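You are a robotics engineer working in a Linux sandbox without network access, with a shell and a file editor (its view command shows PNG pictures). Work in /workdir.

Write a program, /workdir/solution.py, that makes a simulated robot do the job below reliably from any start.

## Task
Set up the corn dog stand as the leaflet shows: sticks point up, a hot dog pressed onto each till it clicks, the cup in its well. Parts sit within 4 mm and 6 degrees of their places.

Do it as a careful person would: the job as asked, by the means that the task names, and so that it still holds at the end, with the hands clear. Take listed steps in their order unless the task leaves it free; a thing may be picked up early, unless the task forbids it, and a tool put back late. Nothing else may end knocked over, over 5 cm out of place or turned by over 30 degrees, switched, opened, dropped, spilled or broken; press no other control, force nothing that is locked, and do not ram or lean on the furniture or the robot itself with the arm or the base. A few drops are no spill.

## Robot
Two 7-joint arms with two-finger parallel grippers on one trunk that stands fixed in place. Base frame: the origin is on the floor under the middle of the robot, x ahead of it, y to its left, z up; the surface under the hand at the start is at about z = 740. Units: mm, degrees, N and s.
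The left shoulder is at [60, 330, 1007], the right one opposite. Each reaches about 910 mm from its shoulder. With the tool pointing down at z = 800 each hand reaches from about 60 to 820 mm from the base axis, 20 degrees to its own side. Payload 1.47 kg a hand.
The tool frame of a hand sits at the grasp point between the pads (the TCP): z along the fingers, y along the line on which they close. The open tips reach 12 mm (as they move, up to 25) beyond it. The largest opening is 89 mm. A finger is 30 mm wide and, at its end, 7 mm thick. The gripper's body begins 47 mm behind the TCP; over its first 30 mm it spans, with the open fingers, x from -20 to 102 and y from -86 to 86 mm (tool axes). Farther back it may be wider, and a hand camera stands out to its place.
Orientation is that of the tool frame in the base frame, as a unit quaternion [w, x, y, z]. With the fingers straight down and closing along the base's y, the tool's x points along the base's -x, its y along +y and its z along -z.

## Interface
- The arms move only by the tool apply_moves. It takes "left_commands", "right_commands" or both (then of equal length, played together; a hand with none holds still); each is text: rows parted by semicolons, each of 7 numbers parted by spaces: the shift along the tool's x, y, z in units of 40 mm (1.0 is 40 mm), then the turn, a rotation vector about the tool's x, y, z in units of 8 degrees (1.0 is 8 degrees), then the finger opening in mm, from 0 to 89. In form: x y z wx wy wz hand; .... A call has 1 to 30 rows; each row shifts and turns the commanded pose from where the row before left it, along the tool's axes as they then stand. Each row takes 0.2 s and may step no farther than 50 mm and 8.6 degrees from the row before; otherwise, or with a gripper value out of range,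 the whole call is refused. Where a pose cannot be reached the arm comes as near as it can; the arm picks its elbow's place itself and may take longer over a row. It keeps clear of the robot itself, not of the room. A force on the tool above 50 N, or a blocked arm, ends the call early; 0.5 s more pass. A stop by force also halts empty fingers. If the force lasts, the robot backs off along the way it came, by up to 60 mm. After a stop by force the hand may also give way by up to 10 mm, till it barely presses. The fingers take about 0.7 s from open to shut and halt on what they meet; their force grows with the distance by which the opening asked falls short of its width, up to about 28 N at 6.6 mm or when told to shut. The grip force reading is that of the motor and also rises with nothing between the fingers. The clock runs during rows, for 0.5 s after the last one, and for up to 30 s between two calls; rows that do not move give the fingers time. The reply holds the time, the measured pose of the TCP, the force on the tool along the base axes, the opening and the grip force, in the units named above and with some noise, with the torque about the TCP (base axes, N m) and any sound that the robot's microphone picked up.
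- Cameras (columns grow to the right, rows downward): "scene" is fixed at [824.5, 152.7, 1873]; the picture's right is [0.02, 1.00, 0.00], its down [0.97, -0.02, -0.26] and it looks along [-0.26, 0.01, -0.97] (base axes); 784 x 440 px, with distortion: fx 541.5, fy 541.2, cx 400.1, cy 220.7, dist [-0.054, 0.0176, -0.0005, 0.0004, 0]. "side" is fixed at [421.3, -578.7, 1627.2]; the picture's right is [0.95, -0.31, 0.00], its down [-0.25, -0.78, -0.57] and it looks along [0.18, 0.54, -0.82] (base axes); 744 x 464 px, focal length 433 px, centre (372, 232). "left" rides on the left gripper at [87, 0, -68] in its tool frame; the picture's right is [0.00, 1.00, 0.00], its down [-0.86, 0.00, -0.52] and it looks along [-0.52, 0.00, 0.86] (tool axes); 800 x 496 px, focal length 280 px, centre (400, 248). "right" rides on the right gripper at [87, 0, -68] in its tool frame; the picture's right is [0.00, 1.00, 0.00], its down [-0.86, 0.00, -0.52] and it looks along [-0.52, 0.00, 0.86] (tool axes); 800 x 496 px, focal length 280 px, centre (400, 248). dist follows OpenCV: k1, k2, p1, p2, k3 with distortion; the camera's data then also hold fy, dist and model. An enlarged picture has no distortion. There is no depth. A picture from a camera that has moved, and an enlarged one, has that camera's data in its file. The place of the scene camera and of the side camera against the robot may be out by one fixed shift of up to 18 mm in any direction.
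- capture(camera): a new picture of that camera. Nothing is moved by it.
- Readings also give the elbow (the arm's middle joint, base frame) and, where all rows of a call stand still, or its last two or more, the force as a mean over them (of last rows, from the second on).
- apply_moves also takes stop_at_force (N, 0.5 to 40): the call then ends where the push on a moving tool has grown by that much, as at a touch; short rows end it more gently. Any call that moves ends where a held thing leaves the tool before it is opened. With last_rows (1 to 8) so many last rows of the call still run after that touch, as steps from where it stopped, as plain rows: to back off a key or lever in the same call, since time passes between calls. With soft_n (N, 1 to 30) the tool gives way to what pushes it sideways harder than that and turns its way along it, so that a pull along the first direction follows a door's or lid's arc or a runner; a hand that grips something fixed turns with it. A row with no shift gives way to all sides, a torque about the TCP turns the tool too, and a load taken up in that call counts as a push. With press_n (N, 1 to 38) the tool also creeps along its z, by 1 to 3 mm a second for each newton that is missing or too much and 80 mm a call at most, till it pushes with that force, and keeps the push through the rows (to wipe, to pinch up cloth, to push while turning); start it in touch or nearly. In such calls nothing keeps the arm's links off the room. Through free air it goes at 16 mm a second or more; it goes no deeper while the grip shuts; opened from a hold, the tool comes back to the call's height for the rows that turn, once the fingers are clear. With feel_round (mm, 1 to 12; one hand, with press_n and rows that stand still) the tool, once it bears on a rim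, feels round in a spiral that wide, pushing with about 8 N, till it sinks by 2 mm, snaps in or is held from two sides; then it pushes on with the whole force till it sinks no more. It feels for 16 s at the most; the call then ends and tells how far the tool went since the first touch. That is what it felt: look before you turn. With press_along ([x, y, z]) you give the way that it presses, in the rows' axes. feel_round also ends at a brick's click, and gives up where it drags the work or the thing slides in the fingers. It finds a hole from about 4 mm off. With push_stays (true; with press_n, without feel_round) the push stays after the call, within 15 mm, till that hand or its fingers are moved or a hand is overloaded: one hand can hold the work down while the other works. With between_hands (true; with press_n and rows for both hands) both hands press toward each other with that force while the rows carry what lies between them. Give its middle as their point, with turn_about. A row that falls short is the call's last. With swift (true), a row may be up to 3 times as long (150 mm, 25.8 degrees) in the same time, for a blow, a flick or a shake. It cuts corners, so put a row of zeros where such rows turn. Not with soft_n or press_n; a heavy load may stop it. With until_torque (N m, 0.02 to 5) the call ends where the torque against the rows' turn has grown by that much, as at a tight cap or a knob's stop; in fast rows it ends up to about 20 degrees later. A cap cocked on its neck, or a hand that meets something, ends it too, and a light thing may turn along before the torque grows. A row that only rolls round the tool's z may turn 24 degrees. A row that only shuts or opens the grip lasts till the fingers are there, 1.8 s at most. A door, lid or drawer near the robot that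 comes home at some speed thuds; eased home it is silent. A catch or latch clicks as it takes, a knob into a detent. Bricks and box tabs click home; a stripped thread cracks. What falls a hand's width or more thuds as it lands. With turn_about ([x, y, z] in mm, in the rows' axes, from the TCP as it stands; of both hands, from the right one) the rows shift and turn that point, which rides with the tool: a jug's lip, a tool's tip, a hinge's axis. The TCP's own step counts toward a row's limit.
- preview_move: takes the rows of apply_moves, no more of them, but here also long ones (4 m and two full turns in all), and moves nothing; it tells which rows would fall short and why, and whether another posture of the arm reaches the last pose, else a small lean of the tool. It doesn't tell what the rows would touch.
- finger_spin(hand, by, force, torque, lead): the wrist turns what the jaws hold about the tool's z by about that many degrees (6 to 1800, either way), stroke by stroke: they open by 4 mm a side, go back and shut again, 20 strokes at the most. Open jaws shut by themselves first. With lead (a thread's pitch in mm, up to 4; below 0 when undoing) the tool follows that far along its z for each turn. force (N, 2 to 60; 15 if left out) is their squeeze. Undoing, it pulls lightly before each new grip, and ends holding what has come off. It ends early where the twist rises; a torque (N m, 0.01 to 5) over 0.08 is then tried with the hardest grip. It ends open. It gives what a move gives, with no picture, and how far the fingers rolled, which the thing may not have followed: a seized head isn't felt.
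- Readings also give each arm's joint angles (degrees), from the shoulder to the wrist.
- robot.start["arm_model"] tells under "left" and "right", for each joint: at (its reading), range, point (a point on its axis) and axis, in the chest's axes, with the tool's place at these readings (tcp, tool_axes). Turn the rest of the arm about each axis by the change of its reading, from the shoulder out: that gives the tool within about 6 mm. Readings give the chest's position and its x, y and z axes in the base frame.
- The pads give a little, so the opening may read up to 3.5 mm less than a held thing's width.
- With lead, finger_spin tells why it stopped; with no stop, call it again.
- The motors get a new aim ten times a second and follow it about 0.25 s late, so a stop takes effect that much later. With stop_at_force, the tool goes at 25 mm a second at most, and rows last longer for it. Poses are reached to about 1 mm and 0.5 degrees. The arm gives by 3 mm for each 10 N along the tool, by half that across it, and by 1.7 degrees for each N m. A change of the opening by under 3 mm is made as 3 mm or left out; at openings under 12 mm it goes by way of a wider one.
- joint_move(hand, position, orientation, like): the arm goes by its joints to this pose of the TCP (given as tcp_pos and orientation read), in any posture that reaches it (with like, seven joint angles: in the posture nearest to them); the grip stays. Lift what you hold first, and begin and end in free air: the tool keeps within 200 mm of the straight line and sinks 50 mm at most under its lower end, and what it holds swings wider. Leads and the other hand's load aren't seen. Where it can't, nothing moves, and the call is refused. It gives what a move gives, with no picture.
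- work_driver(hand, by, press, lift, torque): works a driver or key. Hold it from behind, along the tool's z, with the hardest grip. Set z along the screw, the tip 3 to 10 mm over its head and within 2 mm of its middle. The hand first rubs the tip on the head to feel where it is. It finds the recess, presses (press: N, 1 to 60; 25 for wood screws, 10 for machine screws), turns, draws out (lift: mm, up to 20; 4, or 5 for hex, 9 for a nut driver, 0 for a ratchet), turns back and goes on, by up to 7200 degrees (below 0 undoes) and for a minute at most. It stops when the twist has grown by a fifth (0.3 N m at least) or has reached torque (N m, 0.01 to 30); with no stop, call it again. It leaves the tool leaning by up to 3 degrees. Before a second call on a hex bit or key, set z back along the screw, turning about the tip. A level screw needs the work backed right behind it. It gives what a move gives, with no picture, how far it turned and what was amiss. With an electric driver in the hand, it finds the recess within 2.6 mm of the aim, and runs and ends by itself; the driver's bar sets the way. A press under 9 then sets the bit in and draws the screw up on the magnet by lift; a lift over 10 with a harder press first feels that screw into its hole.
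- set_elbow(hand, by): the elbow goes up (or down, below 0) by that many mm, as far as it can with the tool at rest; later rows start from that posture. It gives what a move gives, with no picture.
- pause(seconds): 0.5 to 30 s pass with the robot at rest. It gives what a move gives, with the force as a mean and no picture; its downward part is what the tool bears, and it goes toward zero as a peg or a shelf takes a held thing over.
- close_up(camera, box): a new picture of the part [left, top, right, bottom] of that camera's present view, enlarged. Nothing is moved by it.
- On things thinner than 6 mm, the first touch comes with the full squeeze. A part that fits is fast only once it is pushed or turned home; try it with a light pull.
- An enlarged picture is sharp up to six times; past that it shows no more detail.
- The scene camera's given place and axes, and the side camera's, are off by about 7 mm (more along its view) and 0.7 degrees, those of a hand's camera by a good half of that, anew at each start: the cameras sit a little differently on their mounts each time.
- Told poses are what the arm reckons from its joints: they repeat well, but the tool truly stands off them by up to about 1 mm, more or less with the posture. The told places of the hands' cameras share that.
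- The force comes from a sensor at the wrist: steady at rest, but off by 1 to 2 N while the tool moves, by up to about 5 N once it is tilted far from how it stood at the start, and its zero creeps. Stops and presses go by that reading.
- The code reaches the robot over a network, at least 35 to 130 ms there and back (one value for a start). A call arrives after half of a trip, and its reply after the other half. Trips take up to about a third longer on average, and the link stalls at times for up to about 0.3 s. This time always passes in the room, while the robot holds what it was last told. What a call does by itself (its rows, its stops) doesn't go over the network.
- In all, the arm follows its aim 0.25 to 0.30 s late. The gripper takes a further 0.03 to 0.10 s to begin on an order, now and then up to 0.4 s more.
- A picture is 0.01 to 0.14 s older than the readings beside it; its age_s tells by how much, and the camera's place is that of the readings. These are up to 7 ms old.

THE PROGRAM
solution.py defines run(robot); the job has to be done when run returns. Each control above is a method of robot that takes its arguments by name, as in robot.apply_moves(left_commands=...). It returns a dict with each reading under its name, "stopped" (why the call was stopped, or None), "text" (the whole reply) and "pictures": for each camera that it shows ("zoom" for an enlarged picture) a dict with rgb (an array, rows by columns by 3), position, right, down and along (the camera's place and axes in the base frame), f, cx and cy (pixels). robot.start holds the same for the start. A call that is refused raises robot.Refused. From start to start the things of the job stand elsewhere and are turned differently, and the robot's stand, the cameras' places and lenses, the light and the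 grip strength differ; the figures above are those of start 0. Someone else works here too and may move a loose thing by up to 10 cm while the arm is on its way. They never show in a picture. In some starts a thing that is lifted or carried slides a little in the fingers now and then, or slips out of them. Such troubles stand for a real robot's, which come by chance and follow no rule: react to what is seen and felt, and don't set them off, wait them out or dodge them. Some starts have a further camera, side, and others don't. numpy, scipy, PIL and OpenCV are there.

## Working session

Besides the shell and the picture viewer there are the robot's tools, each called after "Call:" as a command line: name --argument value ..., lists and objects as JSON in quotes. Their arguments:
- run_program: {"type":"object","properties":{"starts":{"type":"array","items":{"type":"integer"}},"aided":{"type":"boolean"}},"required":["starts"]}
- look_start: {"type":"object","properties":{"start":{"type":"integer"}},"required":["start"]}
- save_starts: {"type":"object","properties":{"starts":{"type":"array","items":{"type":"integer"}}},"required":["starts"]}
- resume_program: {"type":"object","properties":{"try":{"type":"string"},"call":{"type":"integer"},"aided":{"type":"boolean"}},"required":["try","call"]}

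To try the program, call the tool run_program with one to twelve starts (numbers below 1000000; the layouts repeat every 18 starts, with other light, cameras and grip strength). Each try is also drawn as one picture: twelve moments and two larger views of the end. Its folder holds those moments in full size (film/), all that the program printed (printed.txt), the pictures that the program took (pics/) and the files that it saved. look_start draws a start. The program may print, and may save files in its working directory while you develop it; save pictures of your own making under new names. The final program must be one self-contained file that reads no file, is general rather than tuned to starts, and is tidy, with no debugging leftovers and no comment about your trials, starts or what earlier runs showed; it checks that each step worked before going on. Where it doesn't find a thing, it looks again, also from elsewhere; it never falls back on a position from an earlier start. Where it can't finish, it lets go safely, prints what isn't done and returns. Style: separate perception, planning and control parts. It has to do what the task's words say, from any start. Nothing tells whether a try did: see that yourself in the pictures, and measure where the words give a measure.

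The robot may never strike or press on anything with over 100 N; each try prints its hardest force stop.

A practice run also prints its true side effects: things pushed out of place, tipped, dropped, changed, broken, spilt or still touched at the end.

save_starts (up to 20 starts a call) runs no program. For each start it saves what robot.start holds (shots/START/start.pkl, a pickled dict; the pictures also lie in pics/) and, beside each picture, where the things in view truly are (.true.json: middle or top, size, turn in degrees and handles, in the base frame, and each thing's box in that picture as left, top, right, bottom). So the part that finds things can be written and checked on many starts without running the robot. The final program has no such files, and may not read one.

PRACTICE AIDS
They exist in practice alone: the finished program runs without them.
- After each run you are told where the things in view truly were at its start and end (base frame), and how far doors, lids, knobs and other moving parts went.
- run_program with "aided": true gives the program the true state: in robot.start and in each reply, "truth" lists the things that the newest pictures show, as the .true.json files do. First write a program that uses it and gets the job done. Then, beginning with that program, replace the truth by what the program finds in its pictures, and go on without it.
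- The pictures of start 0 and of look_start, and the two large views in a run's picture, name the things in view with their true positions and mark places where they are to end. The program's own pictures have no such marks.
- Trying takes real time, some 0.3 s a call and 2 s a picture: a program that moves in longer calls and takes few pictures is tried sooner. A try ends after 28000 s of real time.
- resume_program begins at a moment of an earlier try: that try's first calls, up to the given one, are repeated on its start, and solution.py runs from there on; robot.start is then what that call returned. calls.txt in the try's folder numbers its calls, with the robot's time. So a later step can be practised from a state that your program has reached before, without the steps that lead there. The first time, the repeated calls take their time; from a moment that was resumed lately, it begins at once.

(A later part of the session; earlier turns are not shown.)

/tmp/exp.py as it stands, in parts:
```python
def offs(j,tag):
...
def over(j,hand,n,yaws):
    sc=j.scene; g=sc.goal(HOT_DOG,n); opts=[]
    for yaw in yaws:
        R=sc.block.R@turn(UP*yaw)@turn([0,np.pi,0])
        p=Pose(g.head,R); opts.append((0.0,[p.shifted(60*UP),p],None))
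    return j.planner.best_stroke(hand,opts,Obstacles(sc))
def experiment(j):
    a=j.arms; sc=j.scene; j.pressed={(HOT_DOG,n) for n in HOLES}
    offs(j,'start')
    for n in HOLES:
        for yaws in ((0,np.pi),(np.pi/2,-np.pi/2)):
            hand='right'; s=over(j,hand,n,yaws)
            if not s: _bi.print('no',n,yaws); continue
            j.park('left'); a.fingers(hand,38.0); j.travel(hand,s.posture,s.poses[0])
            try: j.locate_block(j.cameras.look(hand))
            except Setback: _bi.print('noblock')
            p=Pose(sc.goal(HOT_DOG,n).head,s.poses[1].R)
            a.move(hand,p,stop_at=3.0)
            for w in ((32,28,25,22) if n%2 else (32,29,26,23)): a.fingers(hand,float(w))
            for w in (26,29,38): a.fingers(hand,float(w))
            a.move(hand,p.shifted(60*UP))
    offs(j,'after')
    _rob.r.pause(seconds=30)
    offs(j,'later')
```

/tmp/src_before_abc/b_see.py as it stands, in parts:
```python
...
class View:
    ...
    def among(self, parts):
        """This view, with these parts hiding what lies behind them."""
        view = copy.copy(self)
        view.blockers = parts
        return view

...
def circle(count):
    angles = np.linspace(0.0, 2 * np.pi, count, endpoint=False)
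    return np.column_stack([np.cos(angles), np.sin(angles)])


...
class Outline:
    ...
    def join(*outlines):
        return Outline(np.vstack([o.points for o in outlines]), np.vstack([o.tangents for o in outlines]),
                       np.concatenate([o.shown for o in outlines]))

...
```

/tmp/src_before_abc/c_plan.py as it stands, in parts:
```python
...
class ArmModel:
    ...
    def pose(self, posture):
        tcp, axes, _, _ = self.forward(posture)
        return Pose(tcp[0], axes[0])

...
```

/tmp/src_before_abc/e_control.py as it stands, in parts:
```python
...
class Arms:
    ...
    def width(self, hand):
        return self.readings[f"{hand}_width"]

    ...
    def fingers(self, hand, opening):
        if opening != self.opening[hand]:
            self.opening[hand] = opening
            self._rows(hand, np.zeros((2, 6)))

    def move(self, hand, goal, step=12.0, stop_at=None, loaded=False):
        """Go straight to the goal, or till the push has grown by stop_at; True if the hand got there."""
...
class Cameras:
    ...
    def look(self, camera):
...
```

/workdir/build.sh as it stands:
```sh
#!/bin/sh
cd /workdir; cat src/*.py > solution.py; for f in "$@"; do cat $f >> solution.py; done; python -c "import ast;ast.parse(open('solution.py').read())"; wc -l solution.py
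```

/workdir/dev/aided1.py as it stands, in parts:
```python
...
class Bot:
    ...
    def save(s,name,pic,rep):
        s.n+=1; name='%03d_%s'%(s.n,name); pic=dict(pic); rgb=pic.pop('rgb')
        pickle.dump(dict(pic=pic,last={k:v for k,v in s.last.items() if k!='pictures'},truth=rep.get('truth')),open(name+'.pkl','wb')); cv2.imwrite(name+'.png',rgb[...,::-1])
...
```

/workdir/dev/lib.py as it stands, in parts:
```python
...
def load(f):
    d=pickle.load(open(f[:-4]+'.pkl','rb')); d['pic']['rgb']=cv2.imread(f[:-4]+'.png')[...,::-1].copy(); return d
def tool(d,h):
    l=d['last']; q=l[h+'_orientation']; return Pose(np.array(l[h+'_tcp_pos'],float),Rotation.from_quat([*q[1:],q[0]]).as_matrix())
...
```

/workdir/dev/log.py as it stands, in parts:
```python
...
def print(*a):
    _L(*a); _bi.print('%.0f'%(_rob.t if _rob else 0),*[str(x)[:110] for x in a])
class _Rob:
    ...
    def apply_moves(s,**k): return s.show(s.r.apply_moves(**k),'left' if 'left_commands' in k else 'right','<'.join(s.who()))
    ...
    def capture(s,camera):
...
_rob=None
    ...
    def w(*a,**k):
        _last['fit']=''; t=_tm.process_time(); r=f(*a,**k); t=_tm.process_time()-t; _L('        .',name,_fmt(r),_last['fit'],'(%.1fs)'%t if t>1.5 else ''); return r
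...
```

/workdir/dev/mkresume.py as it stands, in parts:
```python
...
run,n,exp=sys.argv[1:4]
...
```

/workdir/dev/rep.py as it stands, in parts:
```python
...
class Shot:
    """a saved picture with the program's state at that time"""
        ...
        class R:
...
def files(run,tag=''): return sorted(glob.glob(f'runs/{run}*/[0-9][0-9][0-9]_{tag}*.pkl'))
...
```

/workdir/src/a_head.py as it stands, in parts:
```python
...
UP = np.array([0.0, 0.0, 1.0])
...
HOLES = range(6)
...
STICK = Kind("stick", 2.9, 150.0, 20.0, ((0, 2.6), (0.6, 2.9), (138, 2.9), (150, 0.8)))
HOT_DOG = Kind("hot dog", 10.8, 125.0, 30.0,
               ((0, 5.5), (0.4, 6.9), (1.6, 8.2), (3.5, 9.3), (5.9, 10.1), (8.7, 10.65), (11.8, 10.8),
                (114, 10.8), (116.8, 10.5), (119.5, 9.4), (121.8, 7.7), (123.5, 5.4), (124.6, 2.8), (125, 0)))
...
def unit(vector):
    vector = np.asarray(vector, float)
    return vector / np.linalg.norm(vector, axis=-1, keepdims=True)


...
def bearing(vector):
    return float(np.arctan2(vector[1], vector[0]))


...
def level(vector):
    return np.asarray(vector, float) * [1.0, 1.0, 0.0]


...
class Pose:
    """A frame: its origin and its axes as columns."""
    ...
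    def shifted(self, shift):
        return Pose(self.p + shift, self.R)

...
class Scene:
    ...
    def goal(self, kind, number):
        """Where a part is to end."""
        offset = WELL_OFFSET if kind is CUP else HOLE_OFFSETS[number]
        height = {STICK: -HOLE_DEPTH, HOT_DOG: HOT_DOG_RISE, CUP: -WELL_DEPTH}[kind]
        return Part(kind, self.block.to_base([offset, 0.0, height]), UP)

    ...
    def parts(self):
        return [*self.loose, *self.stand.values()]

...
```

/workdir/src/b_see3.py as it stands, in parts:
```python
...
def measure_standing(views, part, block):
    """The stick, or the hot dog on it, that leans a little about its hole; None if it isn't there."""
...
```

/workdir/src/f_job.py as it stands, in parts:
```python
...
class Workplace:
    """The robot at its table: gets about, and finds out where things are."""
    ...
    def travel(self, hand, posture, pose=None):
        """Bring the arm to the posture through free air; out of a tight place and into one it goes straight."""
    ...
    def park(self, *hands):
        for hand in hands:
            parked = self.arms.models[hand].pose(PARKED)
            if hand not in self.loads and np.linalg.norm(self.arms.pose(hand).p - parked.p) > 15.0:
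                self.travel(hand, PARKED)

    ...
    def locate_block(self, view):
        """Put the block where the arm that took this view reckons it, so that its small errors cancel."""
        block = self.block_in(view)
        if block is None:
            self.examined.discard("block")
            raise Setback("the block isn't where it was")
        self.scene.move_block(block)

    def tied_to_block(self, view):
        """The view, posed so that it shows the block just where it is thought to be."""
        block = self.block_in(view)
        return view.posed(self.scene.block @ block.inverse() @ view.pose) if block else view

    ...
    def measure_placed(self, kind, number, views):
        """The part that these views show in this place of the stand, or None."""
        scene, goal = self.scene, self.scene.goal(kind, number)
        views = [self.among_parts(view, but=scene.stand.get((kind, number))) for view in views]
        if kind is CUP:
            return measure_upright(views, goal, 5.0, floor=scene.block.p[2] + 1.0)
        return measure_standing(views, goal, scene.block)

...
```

```bash
cd /workdir; python - <<'E'
s=open('/tmp/exp.py').read()
s=s[:s.index('def experiment')]+'''def experiment(j):
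    a=j.arms; sc=j.scene; j.pressed={(HOT_DOG,n) for n in HOLES}
    offs(j,'start')
    for n,m in zip(HOLES,(0.0,1.0,2.0,3.0,2.5,1.5)):
        d=unit(level(sc.stand[HOT_DOG,n].middle-sc.goal(HOT_DOG,n).middle)); b=bearing(d@sc.block.R)
        hand='right'; s=over(j,hand,n,(b+np.pi/2,b-np.pi/2))
        if not s: _bi.print('no',n); continue
        j.park('left'); a.fingers(hand,38.0); j.travel(hand,s.posture,s.poses[0])
        try: j.locate_block(j.cameras.look(hand))
        except Setback: _bi.print('noblock')
        p=Pose(sc.goal(HOT_DOG,n).head,s.poses[1].R)
        a.move(hand,p,stop_at=3.0)
        j.cameras.look(hand)
        a.move(hand,p.shifted(-d*(a.width(hand)/2-10.8+m*190/149)),1.0)
        j.cameras.look(hand)
        a.move(hand,p,2.0)
        j.cameras.look(hand)
        a.move(hand,p.shifted(60*UP))
    offs(j,'after')
    _rob.r.pause(seconds=30)
    _rob.r.pause(seconds=30)
    offs(j,'later')
'''
open('/tmp/exp.py','w').write(s)
E
python dev/mkresume.py 025_start110 77 /tmp/exp.py
```

```text
2842 solution.py
```

Call:
resume_program --try "025_start110" --call 312 --aided true

```text
start 110: the program ran to its end; ended at 655 s after 70 calls; force stops 0; side effects: none; picture: runs/032_start110/film.png
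truly, at the start (base frame, mm): skewer block middle [531.0, -86.0, 758.0], turned 1.0 degrees; pointed stick middle [415.0, 245.0, 761.0], turned 180.0 degrees; pointed stick middle [458.0, 245.0, 761.0], turned 180.0 degrees; pointed stick middle [501.0, 245.0, 761.0], turned 180.0 degrees; pointed stick middle [544.0, 245.0, 761.0], turned 180.0 degrees; pointed stick middle [587.0, 245.0, 761.0], turned 180.0 degrees; pointed stick middle [630.0, 244.0, 761.0], turned 180.0 degrees; dipping cup middle [705.0, -294.0, 805.0], turned -167.0 degrees; hot dog middle [368.0, -350.0, 760.0], turned -179.0 degrees; hot dog middle [411.0, -351.0, 760.0], turned -179.0 degrees; hot dog middle [454.0, -352.0, 760.0], turned -179.0 degrees; hot dog middle [497.0, -353.0, 760.0], turned -179.0 degrees; hot dog middle [540.0, -354.0, 760.0], turned -179.0 degrees; hot dog middle [583.0, -355.0, 760.0], turned -179.0 degrees; stick rest middle [523.0, 245.0, 751.0], turned -90.0 degrees; ribbed board middle [476.0, -353.0, 750.0], turned -91.0 degrees
truly, at the end (base frame, mm): skewer block middle [531.0, -86.0, 758.0], turned 1.0 degrees; pointed stick middle [605.0, -85.0, 821.0], turned -88.0 degrees; pointed stick middle [558.0, -86.0, 821.0], turned -61.0 degrees; pointed stick middle [515.0, -85.0, 821.0], turned -73.0 degrees; pointed stick middle [466.0, -88.0, 821.0], turned -96.0 degrees; pointed stick middle [420.0, -88.0, 821.0], turned -69.0 degrees; pointed stick middle [376.0, -87.0, 821.0], turned -90.0 degrees; dipping cup middle [668.0, -83.0, 817.0], turned 4.0 degrees; hot dog middle [603.0, -85.0, 895.0], turned 62.0 degrees; hot dog middle [557.0, -86.0, 895.0], turned 61.0 degrees; hot dog middle [516.0, -84.0, 895.0], turned 50.0 degrees; hot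 dog middle [463.0, -89.0, 897.0], turned -18.0 degrees; hot dog middle [419.0, -88.0, 895.0], turned -38.0 degrees; hot dog middle [375.0, -85.0, 895.0], turned -38.0 degrees; ribbed board middle [476.0, -353.0, 750.0], turned -91.0 degrees; leaflet middle [844.0, 23.0, 873.0], turned -85.0 degrees
510 stand [3.7 3.9 5.5 4.4 4.8 4.5] 13
start 0 [1.2 3.5] t[0.3 4.9] 2 | 1 [1.4 3.7] t[1.3 4.9] 2 | 2 [-4.5 -3.1] t[-4.9 -2. ] 2 | 3 [-3.1 -3.1] t[-3.9 -3.1] 2 | 4 [3.8 3. ] t[3.3 3.7] 2 | 5 [0.7 4.4] t[0.3 4.7] 2
588 stand [4.1 3.4 5.8 3.4 2.9 2.9] 13
after 0 [-0.3  4.1] t[-1.4  4.8] 2 | 1 [-3.1  1.3] t[-3.5  0.8] 1 | 2 [-5.5 -1.8] t[-5.6 -1.2] 2 | 3 [1.7 3. ] t[1.5 2.5] 1 | 4 [-2.9 -0.1] t[-3.5 -0.5] 1 | 5 [-2.8 -0.8] t[-3.5 -0.5] 1
655 stand [3.9 2.9 5.5 3.4 2.8 2.8] 13
later 0 [0.2 3.9] t[-1.4  5. ] 2 | 1 [-2.7  1. ] t[-3.5  1.1] 1 | 2 [-5.2 -2. ] t[-5.5 -0.9] 2 | 3 [2.  2.8] t[1.6 2.9] 1 | 4 [-2.8 -0.3] t[-3.4 -0. ] 1 | 5 [-2.7 -0.8] t[-3.4 -0.1] 1
```

```bash
cd /workdir; ls runs/032_start110/*.png | wc -l; grep -v "PIC\|measure_standing" runs/032_start110/log.txt | cut -c1-150 | sed -n 8,60p; python - <<'E'
import cv2,glob,numpy as np
fs=sorted(glob.glob('/workdir/runs/032_start110/0*_experiment.png'))
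print(len(fs))
rows=[]
for k in range(6):
    rows.append(np.vstack([cv2.resize(cv2.imread(f)[170:330,300:500],None,fx=1.4,fy=1.4,interpolation=cv2.INTER_CUBIC) for f in fs[4*k+1:4*k+4]]))
cv2.imwrite('/tmp/m.png',np.hstack(rows))
E
```

```text
31
    5  513.1 fingers<experiment     r [ 577.1 -171.3 1057.5] F [0.2 0.1 0.4] w 38.4 0.1  
    6  514.9 J travel<experiment    r [ 375.2  -90.  1017.9] F [0.3 0.3 0.5] w 38.4 0.0  
        . measure_block [531.1 -85.2 776.1] 1.3 | 1.00  
    8  518.0 experiment<run         r [376.5 -88.4 957.5] F [0.2 0.6 0.1] w 38.4 0.1  
   10  520.5 experiment<run         r [373.6 -97.6 957.6] F [0.3 0.3 0.3] w 38.4 0.0  
   12  522.3 experiment<run         r [376.2 -88.8 957. ] F [0.3 0.2 0.4] w 38.4 0.0  
   14  524.2 experiment<run         r [ 376.2  -88.2 1018.4] F [0.4 0.7 0.2] w 38.4 0.1  
   15  525.2 J travel<experiment    r [ 422.4  -87.6 1017.9] F [0.7 0.4 0.5] w 38.4 0.0  
        . measure_block [531.  -85.6 776.1] 1.3 | 1.00  
   17  528.4 experiment<run         r [422.1 -87.9 957.9] F [0.6 0.7 0.9] w 38.4 0.1  
   19  531.1 experiment<run         r [418.4 -97.8 957.6] F [0.4 0.2 0.6] w 38.4 0.1  
   21  533.1 experiment<run         r [421.5 -87.6 957.4] F [0.1 0.4 0.5] w 38.4 0.0  
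   23  535.0 experiment<run         r [ 422.3  -88.6 1017.8] F [0.  0.2 0.5] w 38.4 0.1  
   24  536.5 J travel<experiment    r [ 468.4  -87.1 1017.8] F [0.4 0.3 0.2] w 38.4 0.1  
        . measure_block [530.4 -86.1 775.8] 1.2 | 0.97  
   26  539.7 experiment<run         r [466.8 -87.5 957. ] F [0.2 0.6 0.3] w 38.4 0.0  
   28  542.8 experiment<run         r [477.2 -80.9 957.1] F [0.3 0.3 0.3] w 38.4 0.0  
   30  544.8 experiment<run         r [467.3 -86.5 957.4] F [0.1 0.3 0.4] w 38.4 0.1  
   32  546.5 experiment<run         r [ 466.6  -87.8 1017.4] F [0.5 0.4 0.1] w 38.4 0.0  
   33  547.6 J travel<experiment    r [ 513.5  -86.6 1017.4] F [0.  0.  0.2] w 38.4 0.1  
        . measure_block [529.9 -86.3 775.8] 1.2 | 0.96  
   35  550.7 experiment<run         r [512.7 -86.9 957.1] F [0.  0.  0.4] w 38.4 0.1  
   37  554.1 experiment<run         r [521.5 -76.9 957.8] F [0.  0.4 0.1] w 38.4 0.0  
   39  556.2 experiment<run         r [513.  -87.8 956.7] F [0.1 0.5 0.5] w 38.4 0.1  
   41  558.2 experiment<run         r [ 512.6  -86.6 1017.3] F [0.5 0.5 0.3] w 38.4 0.1  
   42  559.3 J travel<experiment    r [ 558.7  -85.9 1017.8] F [0.2 0.7 0.3] w 38.4 0.0  
        . measure_block [531.1 -86.1 776.4] 1.3 | 0.97  
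   44  562.4 experiment<run         r [560.2 -85.2 957.2] F [0.1 0.4 0.4] w 38.4 0.1  
   46  565.5 experiment<run         r [551.5 -92.8 959. ] F [0.6 0.4 0.3] w 38.4 0.0  
   48  567.5 experiment<run         r [559.7 -85.8 957.2] F [0.2 0.5 0.6] w 38.4 0.0  
   50  569.4 experiment<run         r [ 560.4  -85.3 1018.5] F [0.2 0.3 0.2] w 38.4 0.0  
   51  571.1 J travel<experiment    r [ 605.9  -84.5 1017.4] F [0.2 0.4 0.3] w 38.4 0.0  
        . measure_block [531.  -85.9 775.9] 1.3 | 1.00  
   53  574.3 experiment<run         r [605.5 -84.7 957.5] F [-0.1  0.4  0.4] w 38.4 0.0  
   55  577.0 experiment<run         r [604.9 -94.5 957.7] F [0.2 0.4 0.1] w 38.4 0.1  
   57  579.0 experiment<run         r [606.3 -83.8 956.8] F [0.  0.4 0.5] w 38.4 0.1  
   59  581.0 experiment<run         r [ 605.4  -84.6 1018.2] F [0.  0.3 0.3] w 38.4 0.0  
   60  583.8 J travel<examine_stand r [ 480.5 -169.2 1058.1] F [0.7 0.7 0.1] w 38.4 0.0  
   61  585.6 fingers<examine_stand  r [ 480.7 -169.1 1058. ] F [0.5 0.5 0.1] w 88.9 0.1  
   63  587.8 J travel<examine_stand r [ 578.3 -171.1 1057.4] F [0.3 0.4 0.4] w 88.9 0.1  
        . measure_block [531.5 -86.1 776.4] 1.4 | 0.98  
        . measure_block [531.3 -86.2 776.7] 1.2 | 0.98  
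        . measure_block [531.5 -86.2 776.4] 1.3 | 0.95  
        . measure_upright cup mid [668.7 -82.8 816.9] ax [ 0.  0. 57.] g1.00 err [ 0.7  0.2 -0.1] tilt 0 98/120 0/0 22/22 120/120 v[ 0.2  0.  -0.4 -0.
stand [4.1 3.4 5.8 3.4 2.9 2.9] 13
   65  652.4 J travel<examine_stand r [ 480.5 -168.8 1057.2] F [ 0.1  0.2 -0.1] w 88.9 0.2  
   67  654.6 J travel<examine_stand r [ 578.1 -171.5 1058.6] F [0.1 0.2 0.5] w 88.9 0.0  
        . measure_block [531.5 -86.5 776.4] 1.3 | 0.96  
        . measure_block [530.4 -86.3 776.2] 1.2 | 0.98  
        . measure_block [531.5 -86.5 776.4] 1.3 | 0.98  
        . measure_upright cup mid [668.6 -83.4 816.8] ax [ 0.  0. 57.] g1.00 err [ 0.6 -0.4 -0.2] tilt 0 101/120 0/0 22/22 120/120 v[ 0.2 -0.  -0.6 -0
stand [3.9 2.9 5.5 3.4 2.8 2.8] 13
24
```

View /tmp/m.png

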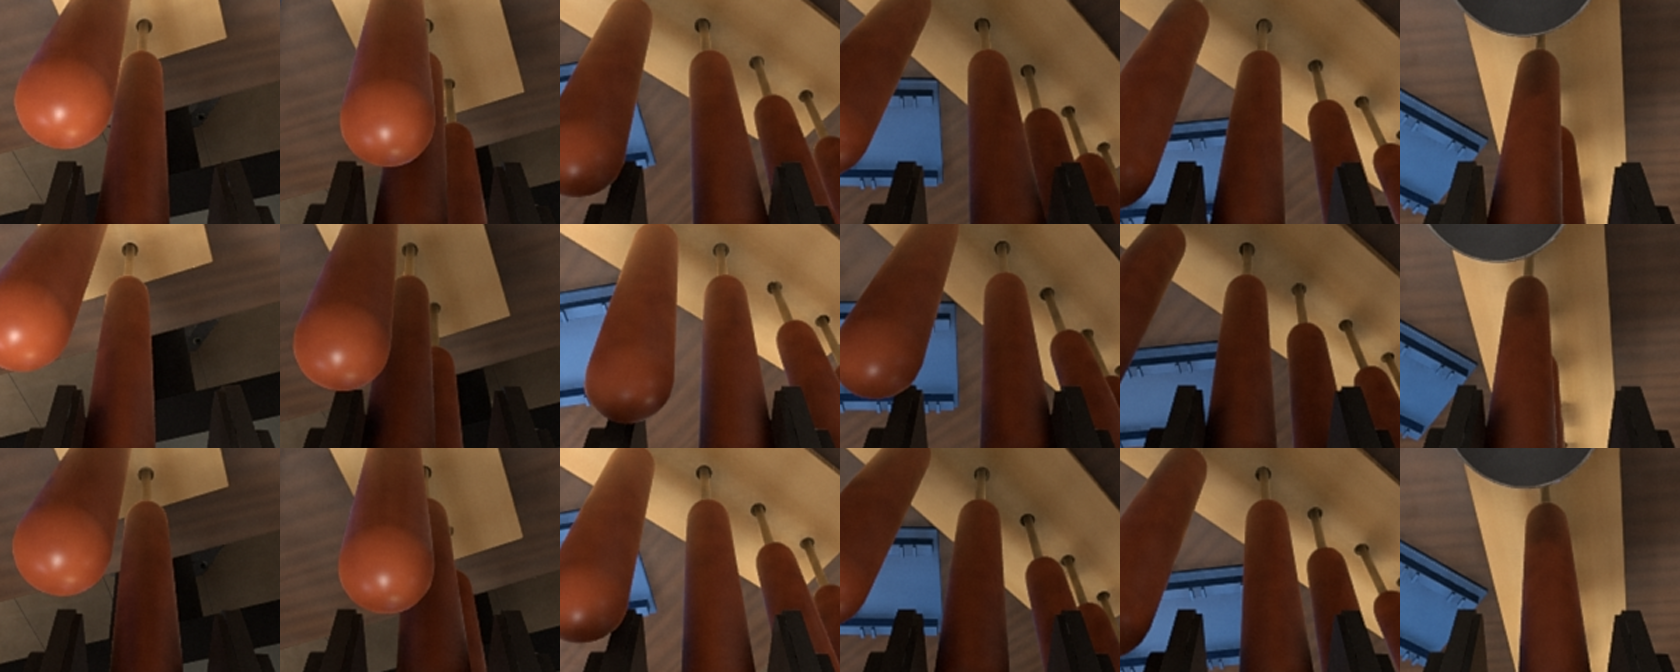

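```bash
cd /workdir; cat dev/rep.py | head -50; grep -n "class PartFitter" -A95 src/b_see3.py
```

```text
import pickle,glob,json,sys,time,os
os.chdir('/workdir')
for f in sorted(glob.glob('src/*.py'))+['dev/truth.py','dev/all.py']: exec(compile(open(f).read(),f,'exec'))
np.set_printoptions(precision=1,suppress=True,linewidth=190)
KINDS={k.name:k for k in (STICK,HOT_DOG,CUP)}
def unplain(x):
    if isinstance(x,tuple) and x and isinstance(x[0],str) and x[0]=='Pose': return Pose(x[1],x[2])
    if isinstance(x,tuple) and x and isinstance(x[0],str) and x[0]=='Part': return Part(KINDS[x[1]],*x[2:])
    if isinstance(x,dict): return {({260.0:STICK_REST,270.0:RIBBED_BOARD}.get(k,k) if isinstance(k,float) else k):unplain(v) for k,v in x.items()}
    if isinstance(x,list): return [unplain(v) for v in x]
    return x
_models={}
class Shot:
    """a saved picture with the program's state at that time"""
    def __init__(s,run,n,mounts=None):
        s.f=n if isinstance(n,str) else glob.glob(f'runs/{run}*/%03d_*.pkl'%n)[0]; s.f=s.f[:-4]
        d=s.d=pickle.load(open(s.f+'.pkl','rb')); d['pic']['rgb']=cv2.imread(s.f+'.png')[...,::-1].copy()
        s.camera=d['camera']; s.truth=d['truth']; sc=unplain(d['scene']); sc['stand']={(KINDS[k],n):v for (k,n),v in sc['stand'].items()} if 'stand' in sc else {**{(STICK,n):v for n,v in sc['sticks'].items()},**{(HOT_DOG,n):v for n,v in sc['hot_dogs'].items()}}; s.scene=Scene(**{k:v for k,v in sc.items() if k in Scene.__dataclass_fields__}); s.loads=unplain(d['loads'])
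        class R:
            start=d['last']
            def capture(_,camera): return {'pictures':{camera:d['pic']}}
        a=s.arms=Arms.__new__(Arms); a.robot=R(); a.readings=dict(d["last"]); a.clicks=0
        key=repr(d['last']['chest position'])
        if key not in _models:
            chest=Pose(np.array(d['last']["chest position"], float), np.array(d['last']["chest axes"], float).T)
            _models[key]={h:ArmModel(d['last']['arm_model'][h],chest) for h in HANDS}
        a.models=_models[key]
        c=s.cameras=Cameras.__new__(Cameras); c.robot=R(); c.arms=a; c.fixed=unplain(d['fixed']); c.mounts=mounts or unplain(d['mounts']); c.calibrated=set(HANDS) if mounts else d['calibrated']
        s.view=c.look(s.camera); s.tool=a.pose(s.camera) if s.camera in HANDS else None
        s.lay=int(s.f.split('start')[1].split('/')[0])%18
    def true(s,name): return [t for t in s.truth or [] if name in t['name']]
    def held(s,h=None):
        h=h or next(iter(s.loads)); return s.loads[h].moved(s.arms.pose(h))
def files(run,tag=''): return sorted(glob.glob(f'runs/{run}*/[0-9][0-9][0-9]_{tag}*.pkl'))
def tscene(lay): return scene_from_truth(ALL[lay],LEAF[lay])
def draw(view,outs,name=None,scale=2,fit=None,crop=None):
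    im=view.rgb*(0.55+0.45*view.open[...,None]); im=cv2.resize(im.astype(np.uint8),None,fx=scale,fy=scale,interpolation=cv2.INTER_CUBIC)
    for o in outs:
        p,n,s=in_picture(view,o)
        for i,(a,b) in enumerate(zip(p,s)):
            if abs(a).max()<5000: cv2.circle(im,tuple(int(round(((x+.5)*scale-.5)*16)) for x in a),16,(0,255,0) if b and (fit is None or fit[i]) else (255,0,255) if b else (0,0,255),-1,cv2.LINE_AA,4)
    if crop is not None: im=im[max(crop[1],0)*scale:crop[3]*scale,max(crop[0],0)*scale:crop[2]*scale]
    if name: cv2.imwrite(name,im[...,::-1])
    return im
def around(view,pts,m=25):
    p=view.project(pts); return [int(p[:,0].min()-m),int(p[:,1].min()-m),int(p[:,0].max()+m),int(p[:,1].max()+m)]
def sheet(ims,name='/tmp/m.png',W=1800):
    rows=[];row=[];w=0
    for im in ims:
        if w+im.shape[1]>W and row: rows.append(row);row=[];w=0
99:class PartFitter:
100-    """Fits a part to views by six values: shifts across it, sideways and along it, turns about the
101-    first two of these ways (at the pivot, a distance from its foot), and a change of its girth."""
102-
103-    def __init__(self, views, part, pivot=None, across=(0.3, 0.1, 1.0), floor=-np.inf):
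104-        self.views, self.part, self.floor = views, part, floor
105-        pivot = part.kind.length / 2 if pivot is None else pivot
106-        self.frame = Pose(part.at(pivot), axes_from(part.axis, across))
107-
108-    def part_at(self, values):
109-        part = self.part.moved(self.frame @ nudge([*values[:5], 0.0]) @ self.frame.inverse())
110-        return Part(part.kind, part.foot, part.axis, part.girth + values[5])
111-
112-    def outline_at(self, values, view):
113-        outline = part_outline(self.part_at(values), view.pose.p, self.floor)
114-        off_axis = np.linalg.norm(np.cross(view.pose.p - self.part.foot, self.part.axis))
115-        if self.part.kind is CUP and off_axis < 2.0 * CUP.radius:      # it is looked into
116-            outline.shown[:MOUTH.start] = False
117-        return outline
118-
119-    def fit(self, spread, reaches, starts=(None,)):
120-        """The part and its fit; of several starts, the one that ends best."""
121-        fit = max((fit_outline(self.views, self.outline_at, spread, reaches, start) for start in starts),
122-                  key=Fit.merit)
123-        return self.part_at(fit.values), fit
124-
125-    def likeliest(self, guesses, count, reach=3.0):
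126-        return likeliest(self.views, self.outline_at, guesses, count, reach)
127-
128-
129-def guesses_round(centres, **steps):
130-    """All ways of adding the steps, given by the names of a part's six values, to the centres."""
131-    names = ("across", "sideways", "along", "swing", "tilt", "girth")
132-    grid = np.array(list(itertools.product(*(steps.get(name, [0.0]) for name in names))))
133-    return [np.asarray(centre) + offset for centre in centres for offset in grid]
134-
135-
136-def fitter_in_hand(views, part, tool):
137-    """A fitter for a part that may have slid along the pads and turned between them."""
138-    return PartFitter(views, part, (tool.p - part.foot) @ part.axis, np.cross(tool.R[:, 1], part.axis))
139-
140-
141-def check_in_hand(view, part, tool):
142-    """The held part as the hand's own camera shows it, and whether it sits where it was thought to."""
143-    fitter, spread = fitter_in_hand([view], part, tool), np.array([0.5, 0.5, 1.5, 0.004, 0.004, 0.04])
144-    centred = fitter.fit(spread * [0.01, 1, 0.01, 1, 0.01, 1], (4, 2))[1].values
145-    starts = fitter.likeliest(guesses_round([centred], along=np.arange(-6.0, 6.1, 0.75)), 2, 1.5)
146-    found, fit = fitter.fit(spread, (2, 2), starts)
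147-    moved = np.abs(view.project([found.foot, found.head]) - view.project([part.foot, part.head]))[:, 1].max()
148-    return found, moved < 2.5 and min(fit.support(SIDES), fit.support(ENDS)) > 0.6
149-
150-
151-def measure_in_hand(own_view, side_view, part, tool):
152-    """The held part after it has slid or turned, or None."""
153-    both = fitter_in_hand([own_view, side_view], part, tool)
154-    starts = fitter_in_hand([side_view], part, tool).likeliest(
155-        guesses_round([np.zeros(6)], across=np.arange(-7.5, 7.6, 1.5), tilt=np.radians(np.arange(-44, 45, 2))), 5)
156-    starts = both.likeliest(guesses_round(starts, along=np.arange(-46.0, 46.1, 2.0)), 6)
157-    found, fit = both.fit([4.0, 1.0, 15.0, 0.005, 0.4, 0.05], (4, 3, 2, 2), starts)
158-    return found if fit.support() > 0.55 else None
159-
160-
161-def fit_lying(view, rod, within):
162-    fitter = PartFitter([view], rod, across=UP)
163-    starts = fitter.likeliest(guesses_round([np.zeros(6)], sideways=np.arange(-3.0, 3.1, 1.5),
164-                                            swing=np.radians([-2, 0, 2])), 2)
165-    starts = [fitter.fit([0.3, 3.0, 0.01, 0.03, 0.003, 0.03], (4, 2), starts)[1].values]
166-    starts = fitter.likeliest(guesses_round(starts, along=np.arange(-within, within + 0.1, 1.0)), 3, 2.0)
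167-    return fitter.fit([ARM_ERROR, 3.0, within, 0.03, 0.003, 0.03], (3, 2, 2), starts)
168-
169-
170-def measure_lying(view, rod, within, either_way=False):
171-    """The part that lies at this guess's height and within so many mm of it, or None."""
172-    found, fit = max((fit_lying(view, guess, within) for guess in [rod] + [rod.reversed()] * either_way),
173-                     key=lambda pair: pair[1].merit())
174-    return found if fit.support(SIDES) > 0.7 and fit.support(ENDS) > 0.45 else None
175-
176-
177-def colour_evidence(view, image, kind, middles, axes):
178-    """For each of many rods, how well the image is bright on it and dark beside it and beyond its ends."""
179-    half, flank = kind.length / 2, kind.radius + 3.5
180-    stations = np.linspace(7.0 - half, half - 7.0, 10)
181-    template = np.vstack([lattice(stations, np.array([-0.5, 0.5]) * kind.radius), lattice(stations, (-flank, flank)),
182-                          lattice((-half - 10.0, -half - 4.0, half + 4.0, half + 10.0), [0.0])])
183-    weights = np.repeat([1.0 / 20, -0.5 / 20, -0.4 / 4], [20, 20, 4])
184-    sideways = unit(np.cross(axes, middles - view.pose.p))
185-    points = middles[:, None] + template[:, :1] * axes[:, None] + template[:, 1:] * sideways[:, None]
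186-    return sample(np.where(view.open, image, np.float32(0.3)), view.project(points)) @ weights
187-
188-
189-def likeliest_rod(views, images, rod, floor, **steps):
190-    """Of the rods so many steps off this one, that which the images show best, and its least evidence.
191-
192-    Steps across go along the first view's line of sight.
193-    """
194-    kind, sight = rod.kind, views[0].pose.p - rod.middle
```

```bash
cd /workdir; cat > /tmp/t.py <<'E'
exec(open('dev/rep.py').read())
fs=files('032','experiment')
for k in range(6):
    ss=[Shot('',f) for f in fs[4*k:4*k+4]]
    sc=ss[1].scene; g=sc.goal(HOT_DOG,k); known=sc.stand[HOT_DOG,k]
    y=ss[1].tool.R[:,1]; d=y*np.sign(y@(known.middle-g.middle))
    line='%d known %.1f |'%(k,(known.middle-g.middle)@d)
    for s in ss:
        v=s.view.among([p for p in sc.parts() if p is not known and p is not sc.stand[STICK,k]])
        f=measure_standing([v],g,sc.block)
        pad=(s.tool.p-g.head)@d+s.arms.width('right')/2-10.8
        line+=' m %s pad %.1f (m %.1f)|'%('None' if f is None else '%.1f %.1f'%((f.middle-g.middle)@d,(f.middle-g.middle)@np.cross(UP,d)),pad,pad*149/195)
    print(line)
E
OMP_NUM_THREADS=1 python /tmp/t.py
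```

```text
0 known 3.6 | m 3.5 1.3 pad 6.5 (m 5.0)| m 3.3 1.9 pad 8.7 (m 6.6)| m -0.9 2.9 pad -1.0 (m -0.7)| m -0.0 2.8 pad 8.2 (m 6.3)|
1 known 3.9 | m 3.9 1.1 pad 9.2 (m 7.0)| m 4.0 1.4 pad 8.5 (m 6.5)| m -1.5 2.4 pad -2.0 (m -1.5)| m -1.1 2.0 pad 8.6 (m 6.6)|
2 known 5.5 | m 5.2 -1.2 pad 7.5 (m 5.7)| m 5.5 -2.1 pad 9.0 (m 6.9)| m -2.2 -1.7 pad -3.3 (m -2.5)| m 2.1 -3.9 pad 8.0 (m 6.1)|
3 known 4.4 | m 3.7 -0.2 pad 7.9 (m 6.1)| m 4.2 -0.8 pad 8.7 (m 6.7)| m -3.3 -1.1 pad -4.6 (m -3.5)| m -3.1 -0.6 pad 9.2 (m 7.0)|
4 known 4.8 | m 4.6 0.7 pad 7.0 (m 5.3)| m 4.5 0.9 pad 8.7 (m 6.6)| m -2.3 1.9 pad -2.9 (m -2.2)| m -2.1 1.4 pad 7.9 (m 6.0)|
5 known 4.5 | m 4.5 1.1 pad 8.1 (m 6.2)| m 4.4 1.3 pad 7.9 (m 6.0)| m -1.6 2.9 pad -1.9 (m -1.4)| m -1.3 3.4 pad 8.9 (m 6.8)|
```

```bash
cd /workdir; cat > /tmp/t.py <<'E'
exec(open('dev/rep.py').read())
def stand_of(fa,fb):
    a,b=Shot('',fa),Shot('',fb); w=Workplace.__new__(Workplace); w.scene=b.scene; w.loads={}; w.arms=b.arms; w.examined=set()
    w.locate_block(b.view); views=[w.tied_to_block(v) for v in (a.view,b.view)]; out=[]
    for n in HOLES:
        if (HOT_DOG,n) in w.scene.stand and (f:=w.measure_placed(HOT_DOG,n,views)):
            g=w.scene.goal(HOT_DOG,n); out.append([n,*((f.middle-g.middle)@w.scene.block.R),*(f.axis@w.scene.block.R)[:2]])
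    return out
res=[]
for r in sorted(glob.glob('runs/02[5-9]_*')+glob.glob('runs/030_*')):
    fs=files(r[5:]+'/../'+r[5:],'examine_stand') if 0 else sorted(glob.glob(r+'/*_examine_stand.pkl'))
    if len(fs)>=2:
        try: res+=stand_of(*fs[-2:])
        except Exception as e: print(r,e)
res=np.array(res); np.save('/tmp/leans.npy',res); print(len(res))
im=np.full((700,1400,3),255,np.uint8)
for c in (350,1050):
    for r in range(1,7): cv2.circle(im,(c,350),50*r,(200,200,200) if r!=4 else (0,0,255),1)
for n,x,y,z,ax,ay in res:
    cv2.circle(im,(int(350+50*x),int(350-50*y)),3,(0,0,0),-1)
    cv2.circle(im,(int(1050+100*ax*57.3),int(350-100*ay*57.3)),3,(0,0,0),-1)
cv2.imwrite('/tmp/m.png',im)
print(np.histogram(np.hypot(res[:,1],res[:,2]),np.arange(0,7,.25))[0]); print(np.histogram(res[:,3],np.arange(-2,4,.5))[0])
E
OMP_NUM_THREADS=1 python /tmp/t.py
```

```text
114
[ 0  0  1  1  1  3  1  3  0  0  2  1  1  2  3  4  9 18 21 19 10  7  4  3  0  0  0]
[ 0  0  0  3 24 58 26  3  0  0  0]
```

View /tmp/m.png

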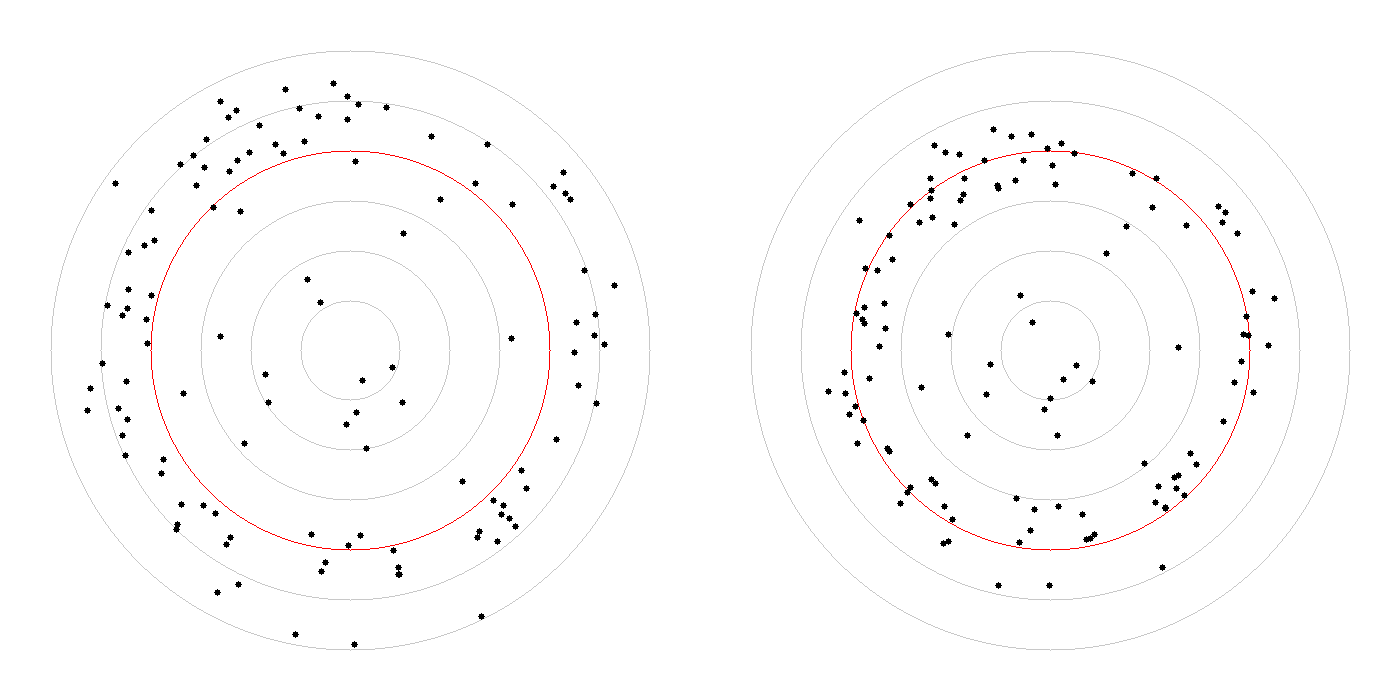

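```bash
cd /workdir; python - <<'E'
s=open('/tmp/exp.py').read()
s=s[:s.index('def experiment')]+'''def see(j,hand,n):
    sc=j.scene; g=sc.goal(HOT_DOG,n); v=j.cameras.look(hand)
    v=v.among([p for p in sc.parts() if p is not sc.stand[HOT_DOG,n] and p is not sc.stand[STICK,n]])
    f=measure_standing([v],g,sc.block)
    return 'None' if f is None else '%.1f %.1f'%tuple(((f.middle-g.middle)@j.arms.pose(hand).R)[[1,0]])
def experiment(j):
    a=j.arms; sc=j.scene; j.pressed={(HOT_DOG,n) for n in HOLES}
    offs(j,'start')
    for n,(lap,w) in zip(HOLES,((13,21.0),(13,20.0),(13,18.0),(25,21.0),(25,20.0),(10,19.0))):
        d=unit(level(sc.stand[HOT_DOG,n].middle-sc.goal(HOT_DOG,n).middle)); b=bearing(d@sc.block.R)
        hand='right'; s=over(j,hand,n,(b+np.pi/2,b-np.pi/2))
        if not s: _bi.print('no',n); continue
        j.park('left'); a.fingers(hand,38.0); j.travel(hand,s.posture,s.poses[0])
        try: j.locate_block(j.cameras.look(hand))
        except Setback: _bi.print('noblock')
        p=Pose(sc.goal(HOT_DOG,n).head+(25-lap)*UP,s.poses[1].R)
        q=p.shifted(level(sc.stand[HOT_DOG,n].head-p.p))
        a.move(hand,q,stop_at=3.0); out=[see(j,hand,n)]
        a.fingers(hand,w+6); a.fingers(hand,w+3); a.fingers(hand,w); out.append('w%.1f %.1fN'%(a.width(hand),a.readings['right_grasp_force']))
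        a.move(hand,p,1.0); out.append(see(j,hand,n))
        a.fingers(hand,w+3); out.append(see(j,hand,n))
        a.fingers(hand,w+6); out.append(see(j,hand,n))
        a.fingers(hand,38.0); out.append(see(j,hand,n))
        a.move(hand,p.shifted(60*UP)); _bi.print(n,' | '.join(out))
    offs(j,'after')
    _rob.r.pause(seconds=30)
    _rob.r.pause(seconds=30)
    offs(j,'later')
'''
open('/tmp/exp.py','w').write(s)
E
python dev/mkresume.py 025_start110 77 /tmp/exp.py
```

```text
2848 solution.py
```

Call:
resume_program --try "025_start110" --call 312 --aided true

```text
start 110: the program ran to its end; ended at 682 s after 112 calls; force stops 0; side effects: none; picture: runs/033_start110/film.png
truly, at the start (base frame, mm): skewer block middle [531.0, -86.0, 758.0], turned 1.0 degrees; pointed stick middle [415.0, 245.0, 761.0], turned 180.0 degrees; pointed stick middle [458.0, 245.0, 761.0], turned 180.0 degrees; pointed stick middle [501.0, 245.0, 761.0], turned 180.0 degrees; pointed stick middle [544.0, 245.0, 761.0], turned 180.0 degrees; pointed stick middle [587.0, 245.0, 761.0], turned 180.0 degrees; pointed stick middle [630.0, 244.0, 761.0], turned 180.0 degrees; dipping cup middle [705.0, -294.0, 805.0], turned -167.0 degrees; hot dog middle [368.0, -350.0, 760.0], turned -179.0 degrees; hot dog middle [411.0, -351.0, 760.0], turned -179.0 degrees; hot dog middle [454.0, -352.0, 760.0], turned -179.0 degrees; hot dog middle [497.0, -353.0, 760.0], turned -179.0 degrees; hot dog middle [540.0, -354.0, 760.0], turned -179.0 degrees; hot dog middle [583.0, -355.0, 760.0], turned -179.0 degrees; stick rest middle [523.0, 245.0, 751.0], turned -90.0 degrees; ribbed board middle [476.0, -353.0, 750.0], turned -91.0 degrees
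truly, at the end (base frame, mm): skewer block middle [531.0, -86.0, 758.0], turned 1.0 degrees; pointed stick middle [606.0, -82.0, 821.0], turned -88.0 degrees; pointed stick middle [560.0, -83.0, 821.0], turned -61.0 degrees; pointed stick middle [512.0, -88.0, 821.0], turned -73.0 degrees; pointed stick middle [466.0, -88.0, 821.0], turned -96.0 degrees; pointed stick middle [421.0, -86.0, 821.0], turned -67.0 degrees; pointed stick middle [376.0, -87.0, 821.0], turned -87.0 degrees; dipping cup middle [668.0, -83.0, 817.0], turned 4.0 degrees; hot dog middle [606.0, -80.0, 895.0], turned 63.0 degrees; hot dog middle [561.0, -81.0, 895.0], turned 61.0 degrees; hot dog middle [510.0, -90.0, 895.0], turned 50.0 degrees; hot dog middle [463.0, -89.0, 897.0], turned -18.0 degrees; hot dog middle [420.0, -83.0, 895.0], turned -36.0 degrees; hot dog middle [376.0, -85.0, 895.0], turned -36.0 degrees; ribbed board middle [476.0, -353.0, 750.0], turned -91.0 degrees; leaflet middle [844.0, 23.0, 873.0], turned -85.0 degrees
511 stand [3.8 4.1 5.5 4.3 5.  4.9] 13
start 0 [1.1 3.6] t[-0.2  3.4] 2 | 1 [1.2 3.9] t[0.8 3.6] 2 | 2 [-4.7 -2.8] t[-5.3 -3.1] 2 | 3 [-3.2 -2.8] t[-4.3 -3.9] 2 | 4 [3.7 3.4] t[2.8 3.2] 2 | 5 [0.7 4.9] t[-0.2  4.4] 2
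0 -3.6 -0.5 | w21.3 1.4N | -0.4 -0.5 | -1.3 -0.4 | -2.5 -0.7 | -3.7 -1.2
1 -3.8 0.0 | w21.3 1.4N | 0.3 0.0 | -0.8 -0.7 | -2.0 -1.2 | -3.3 -1.4
2 5.2 -1.2 | w21.3 10.0N | -0.1 -2.9 | -0.2 -1.6 | 1.0 -1.7 | 4.7 -2.7
3 4.2 0.1 | w21.7 2.5N | 0.1 -0.4 | 1.1 -0.4 | 2.2 -0.4 | 4.1 -0.1
4 -4.7 -0.1 | w21.7 3.2N | -0.3 -1.1 | -0.9 -2.4 | -2.1 -3.0 | -2.4 -2.9
5 -4.6 -1.1 | w19.4 25.9N | -3.7 -0.7 | -4.5 -1.2 | -4.5 -1.0 | -4.5 -1.0
615 stand [4.3 5.  4.9 4.3 4.5 5. ] 13
after 0 [0.6 4.3] t[0.4 5. ] 2 | 1 [-1.3  4.8] t[-1.6  6.1] 2 | 2 [-4.8 -1. ] t[-4.7 -0.9] 2 | 3 [-3.3 -2.7] t[-3.8 -2.9] 2 | 4 [1.1 4.4] t[1.4 5. ] 2 | 5 [0.4 5. ] t[0.4 5. ] 2
682 stand [4.2 4.8 5.  4.5 4.4 4.8] 13
later 0 [0.6 4.2] t[0.1 4.9] 2 | 1 [-1.3  4.7] t[-1.9  5.8] 2 | 2 [-4.8 -1.2] t[-5.  -1.2] 2 | 3 [-3.5 -2.9] t[-4.1 -3.3] 2 | 4 [1.  4.2] t[1.1 4.5] 2 | 5 [0.2 4.8] t[0.2 4.4] 2
```

```bash
cd /workdir; grep -n "press_on\|push_till" runs/025_start110/log.txt | cut -c1-150 | tail -32; python - <<'E'
import pickle,glob,collections
c=collections.Counter()
for r in sorted(glob.glob('runs/02[6-8]_*')+glob.glob('runs/030_*')+glob.glob('runs/01[5-8]_*')):
    fs=sorted(glob.glob(r+'/[0-9]*.pkl'))
    if not fs: continue
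    d=pickle.load(open(fs[-1],'rb'))
    for t in d.get('truth') or []:
        if t['name']=='hot dog' and t['centre'][2]>880: c[t['centre'][2],t['tilt']]+=1
print(sorted(c.items()))
E
```

```text
369:  213  353.0 press_on<set_in        r [ 504.7 -100.5  991.7] F [ 0.6 -0.1  0. ] w 19.8 28.0  
370:  214        PIC 059_press_on right
372:  215  354.4 press_on<set_in        r [505.5 -99.7 978.5] F [ 0.3  0.2 -0.4] w 19.8 28.1  
373:  216  356.3 press_on<set_in        r [505.7 -99.6 955.1] F [ 0.3  0.1 -0.4] w 19.8 27.9  
374:  217  359.7 press_on<set_in        r [ 505.3 -100.4  909.3] F [ 0.5 -0.1  1.7] w 19.8 27.8 STOP 14 
375:  218  361.8 push_till_click<press_on r [ 505.9 -100.2  908. ] F [0.4 0.  2. ] w 19.8 28.3 STOP 8  snap
376:  219  362.6 press_on<set_in        r [ 505.3 -101.4  908.5] F [ 2.1 -0.2 -1.2] w 19.8 28.2  
378:  221  365.5 let_go<press_on        r [ 478.9 -146.9  927. ] F [ 0.9  0.2 -0.1] w 29.6 0.1  
397:  235  385.4 press_on<set_in        r [451.1 -81.6 998. ] F [ 0.1  0.2 -0.4] w 20.5 27.6  
398:  236        PIC 063_press_on right
400:  237  386.9 press_on<set_in        r [449.1 -84.9 984.9] F [0.4 0.  0. ] w 20.5 28.5  
401:  238  388.8 press_on<set_in        r [449.3 -85.4 962.4] F [ 0.4  0.2 -0.2] w 20.5 27.9  
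402:  239  392.2 press_on<set_in        r [450.8 -82.9 916.1] F [0.7 0.4 1.3] w 20.5 27.9 STOP 14 
403:  240  394.2 push_till_click<press_on r [451.3 -79.6 914.6] F [0.1 0.1 2.1] w 20.5 27.9 STOP 7  snap
404:  241  395.0 press_on<set_in        r [450.6 -82.7 915.2] F [ 1.3  1.2 -0.7] w 20.5 28.1  
406:  243  397.8 let_go<press_on        r [401.7 -66.8 933.8] F [0.3 0.3 0.2] w 29.6 0.1  
424:  256  419.9 press_on<set_in        r [408.6 -77.7 998.1] F [ 0.4  0.5 -0.2] w 20.5 27.8  
425:  257        PIC 067_press_on right
427:  258  421.4 press_on<set_in        r [408.9 -77.8 987.5] F [0.1 0.2 0.3] w 20.5 28.3  
428:  259  423.4 press_on<set_in        r [408.5 -77.1 962.4] F [ 0.   0.5 -0.2] w 20.5 27.9  
429:  260  426.9 press_on<set_in        r [408.5 -76.4 917.1] F [0.4 0.3 2. ] w 20.5 28.1 STOP 14 
430:  261  429.0 push_till_click<press_on r [408.8 -75.8 915.9] F [-0.1  0.1  2.1] w 20.5 27.5 STOP 7  snap
431:  262  429.8 press_on<set_in        r [408.6 -78.8 916.2] F [1.9 1.  1. ] w 20.5 28.0  
433:  264  432.7 let_go<press_on        r [367.3 -47.2 934.4] F [0.3 0.3 0.4] w 30.4 0.0  
452:  278  453.7 press_on<set_in        r [362.4 -79.4 992.6] F [-0.1  0.2 -0.1] w 20.5 28.1  
453:  279        PIC 071_press_on right
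455:  280  455.2 press_on<set_in        r [362.9 -78.4 978.9] F [0.4 0.2 0. ] w 20.5 28.0  
456:  281  457.1 press_on<set_in        r [362.8 -78.  955.7] F [0.2 0.4 0.2] w 20.5 27.6  
457:  282  460.4 press_on<set_in        r [362.1 -79.3 909.9] F [0.2 0.4 2.2] w 20.5 28.4 STOP 14 
458:  283  462.5 push_till_click<press_on r [363.4 -76.5 908.3] F [-0.4  0.3  1.7] w 20.9 27.6 STOP 7  snap
459:  284  463.3 press_on<set_in        r [363.  -79.  909.6] F [0.7 0.5 0.2] w 20.9 28.0  
461:  286  466.2 let_go<press_on        r [321.5 -46.1 927.5] F [0.3 0.3 0.4] w 29.6 0.1  
[((895.0, 0), 3), ((895.0, 1), 33), ((895.0, 2), 170), ((978.0, 0), 2)]
```

```bash
cd /workdir; sed -n 236,246p runs/025_start110/calls.txt; cat > solution.py <<'E'
import numpy as np
def run(robot):
    print(robot.start['text'][:900])
    def show(tag):
        r=robot.capture(camera='side' if 0 else 'right')
        print(tag,[(t['centre'],t['tilt']) for t in r['truth'] if t['centre'][2]>800 and 440<t['centre'][0]<490], r['right_tcp_pos'], r['right_force'])
    show('start')
    robot.pause(seconds=2); show('later')
    robot.apply_moves(right_commands='0 0 0 0 0 0 30;0 0 0 0 0 0 30'); show('open')
E
```

```text
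236 385.5 s capture
237 386.9 s apply_moves
238 388.8 s apply_moves
239 392.2 s apply_moves
240 394.2 s apply_moves
241 395.0 s apply_moves
242 396.2 s apply_moves
243 397.8 s apply_moves
244 400.6 s joint_move
245 402.7 s joint_move
246 402.8 s capture
```

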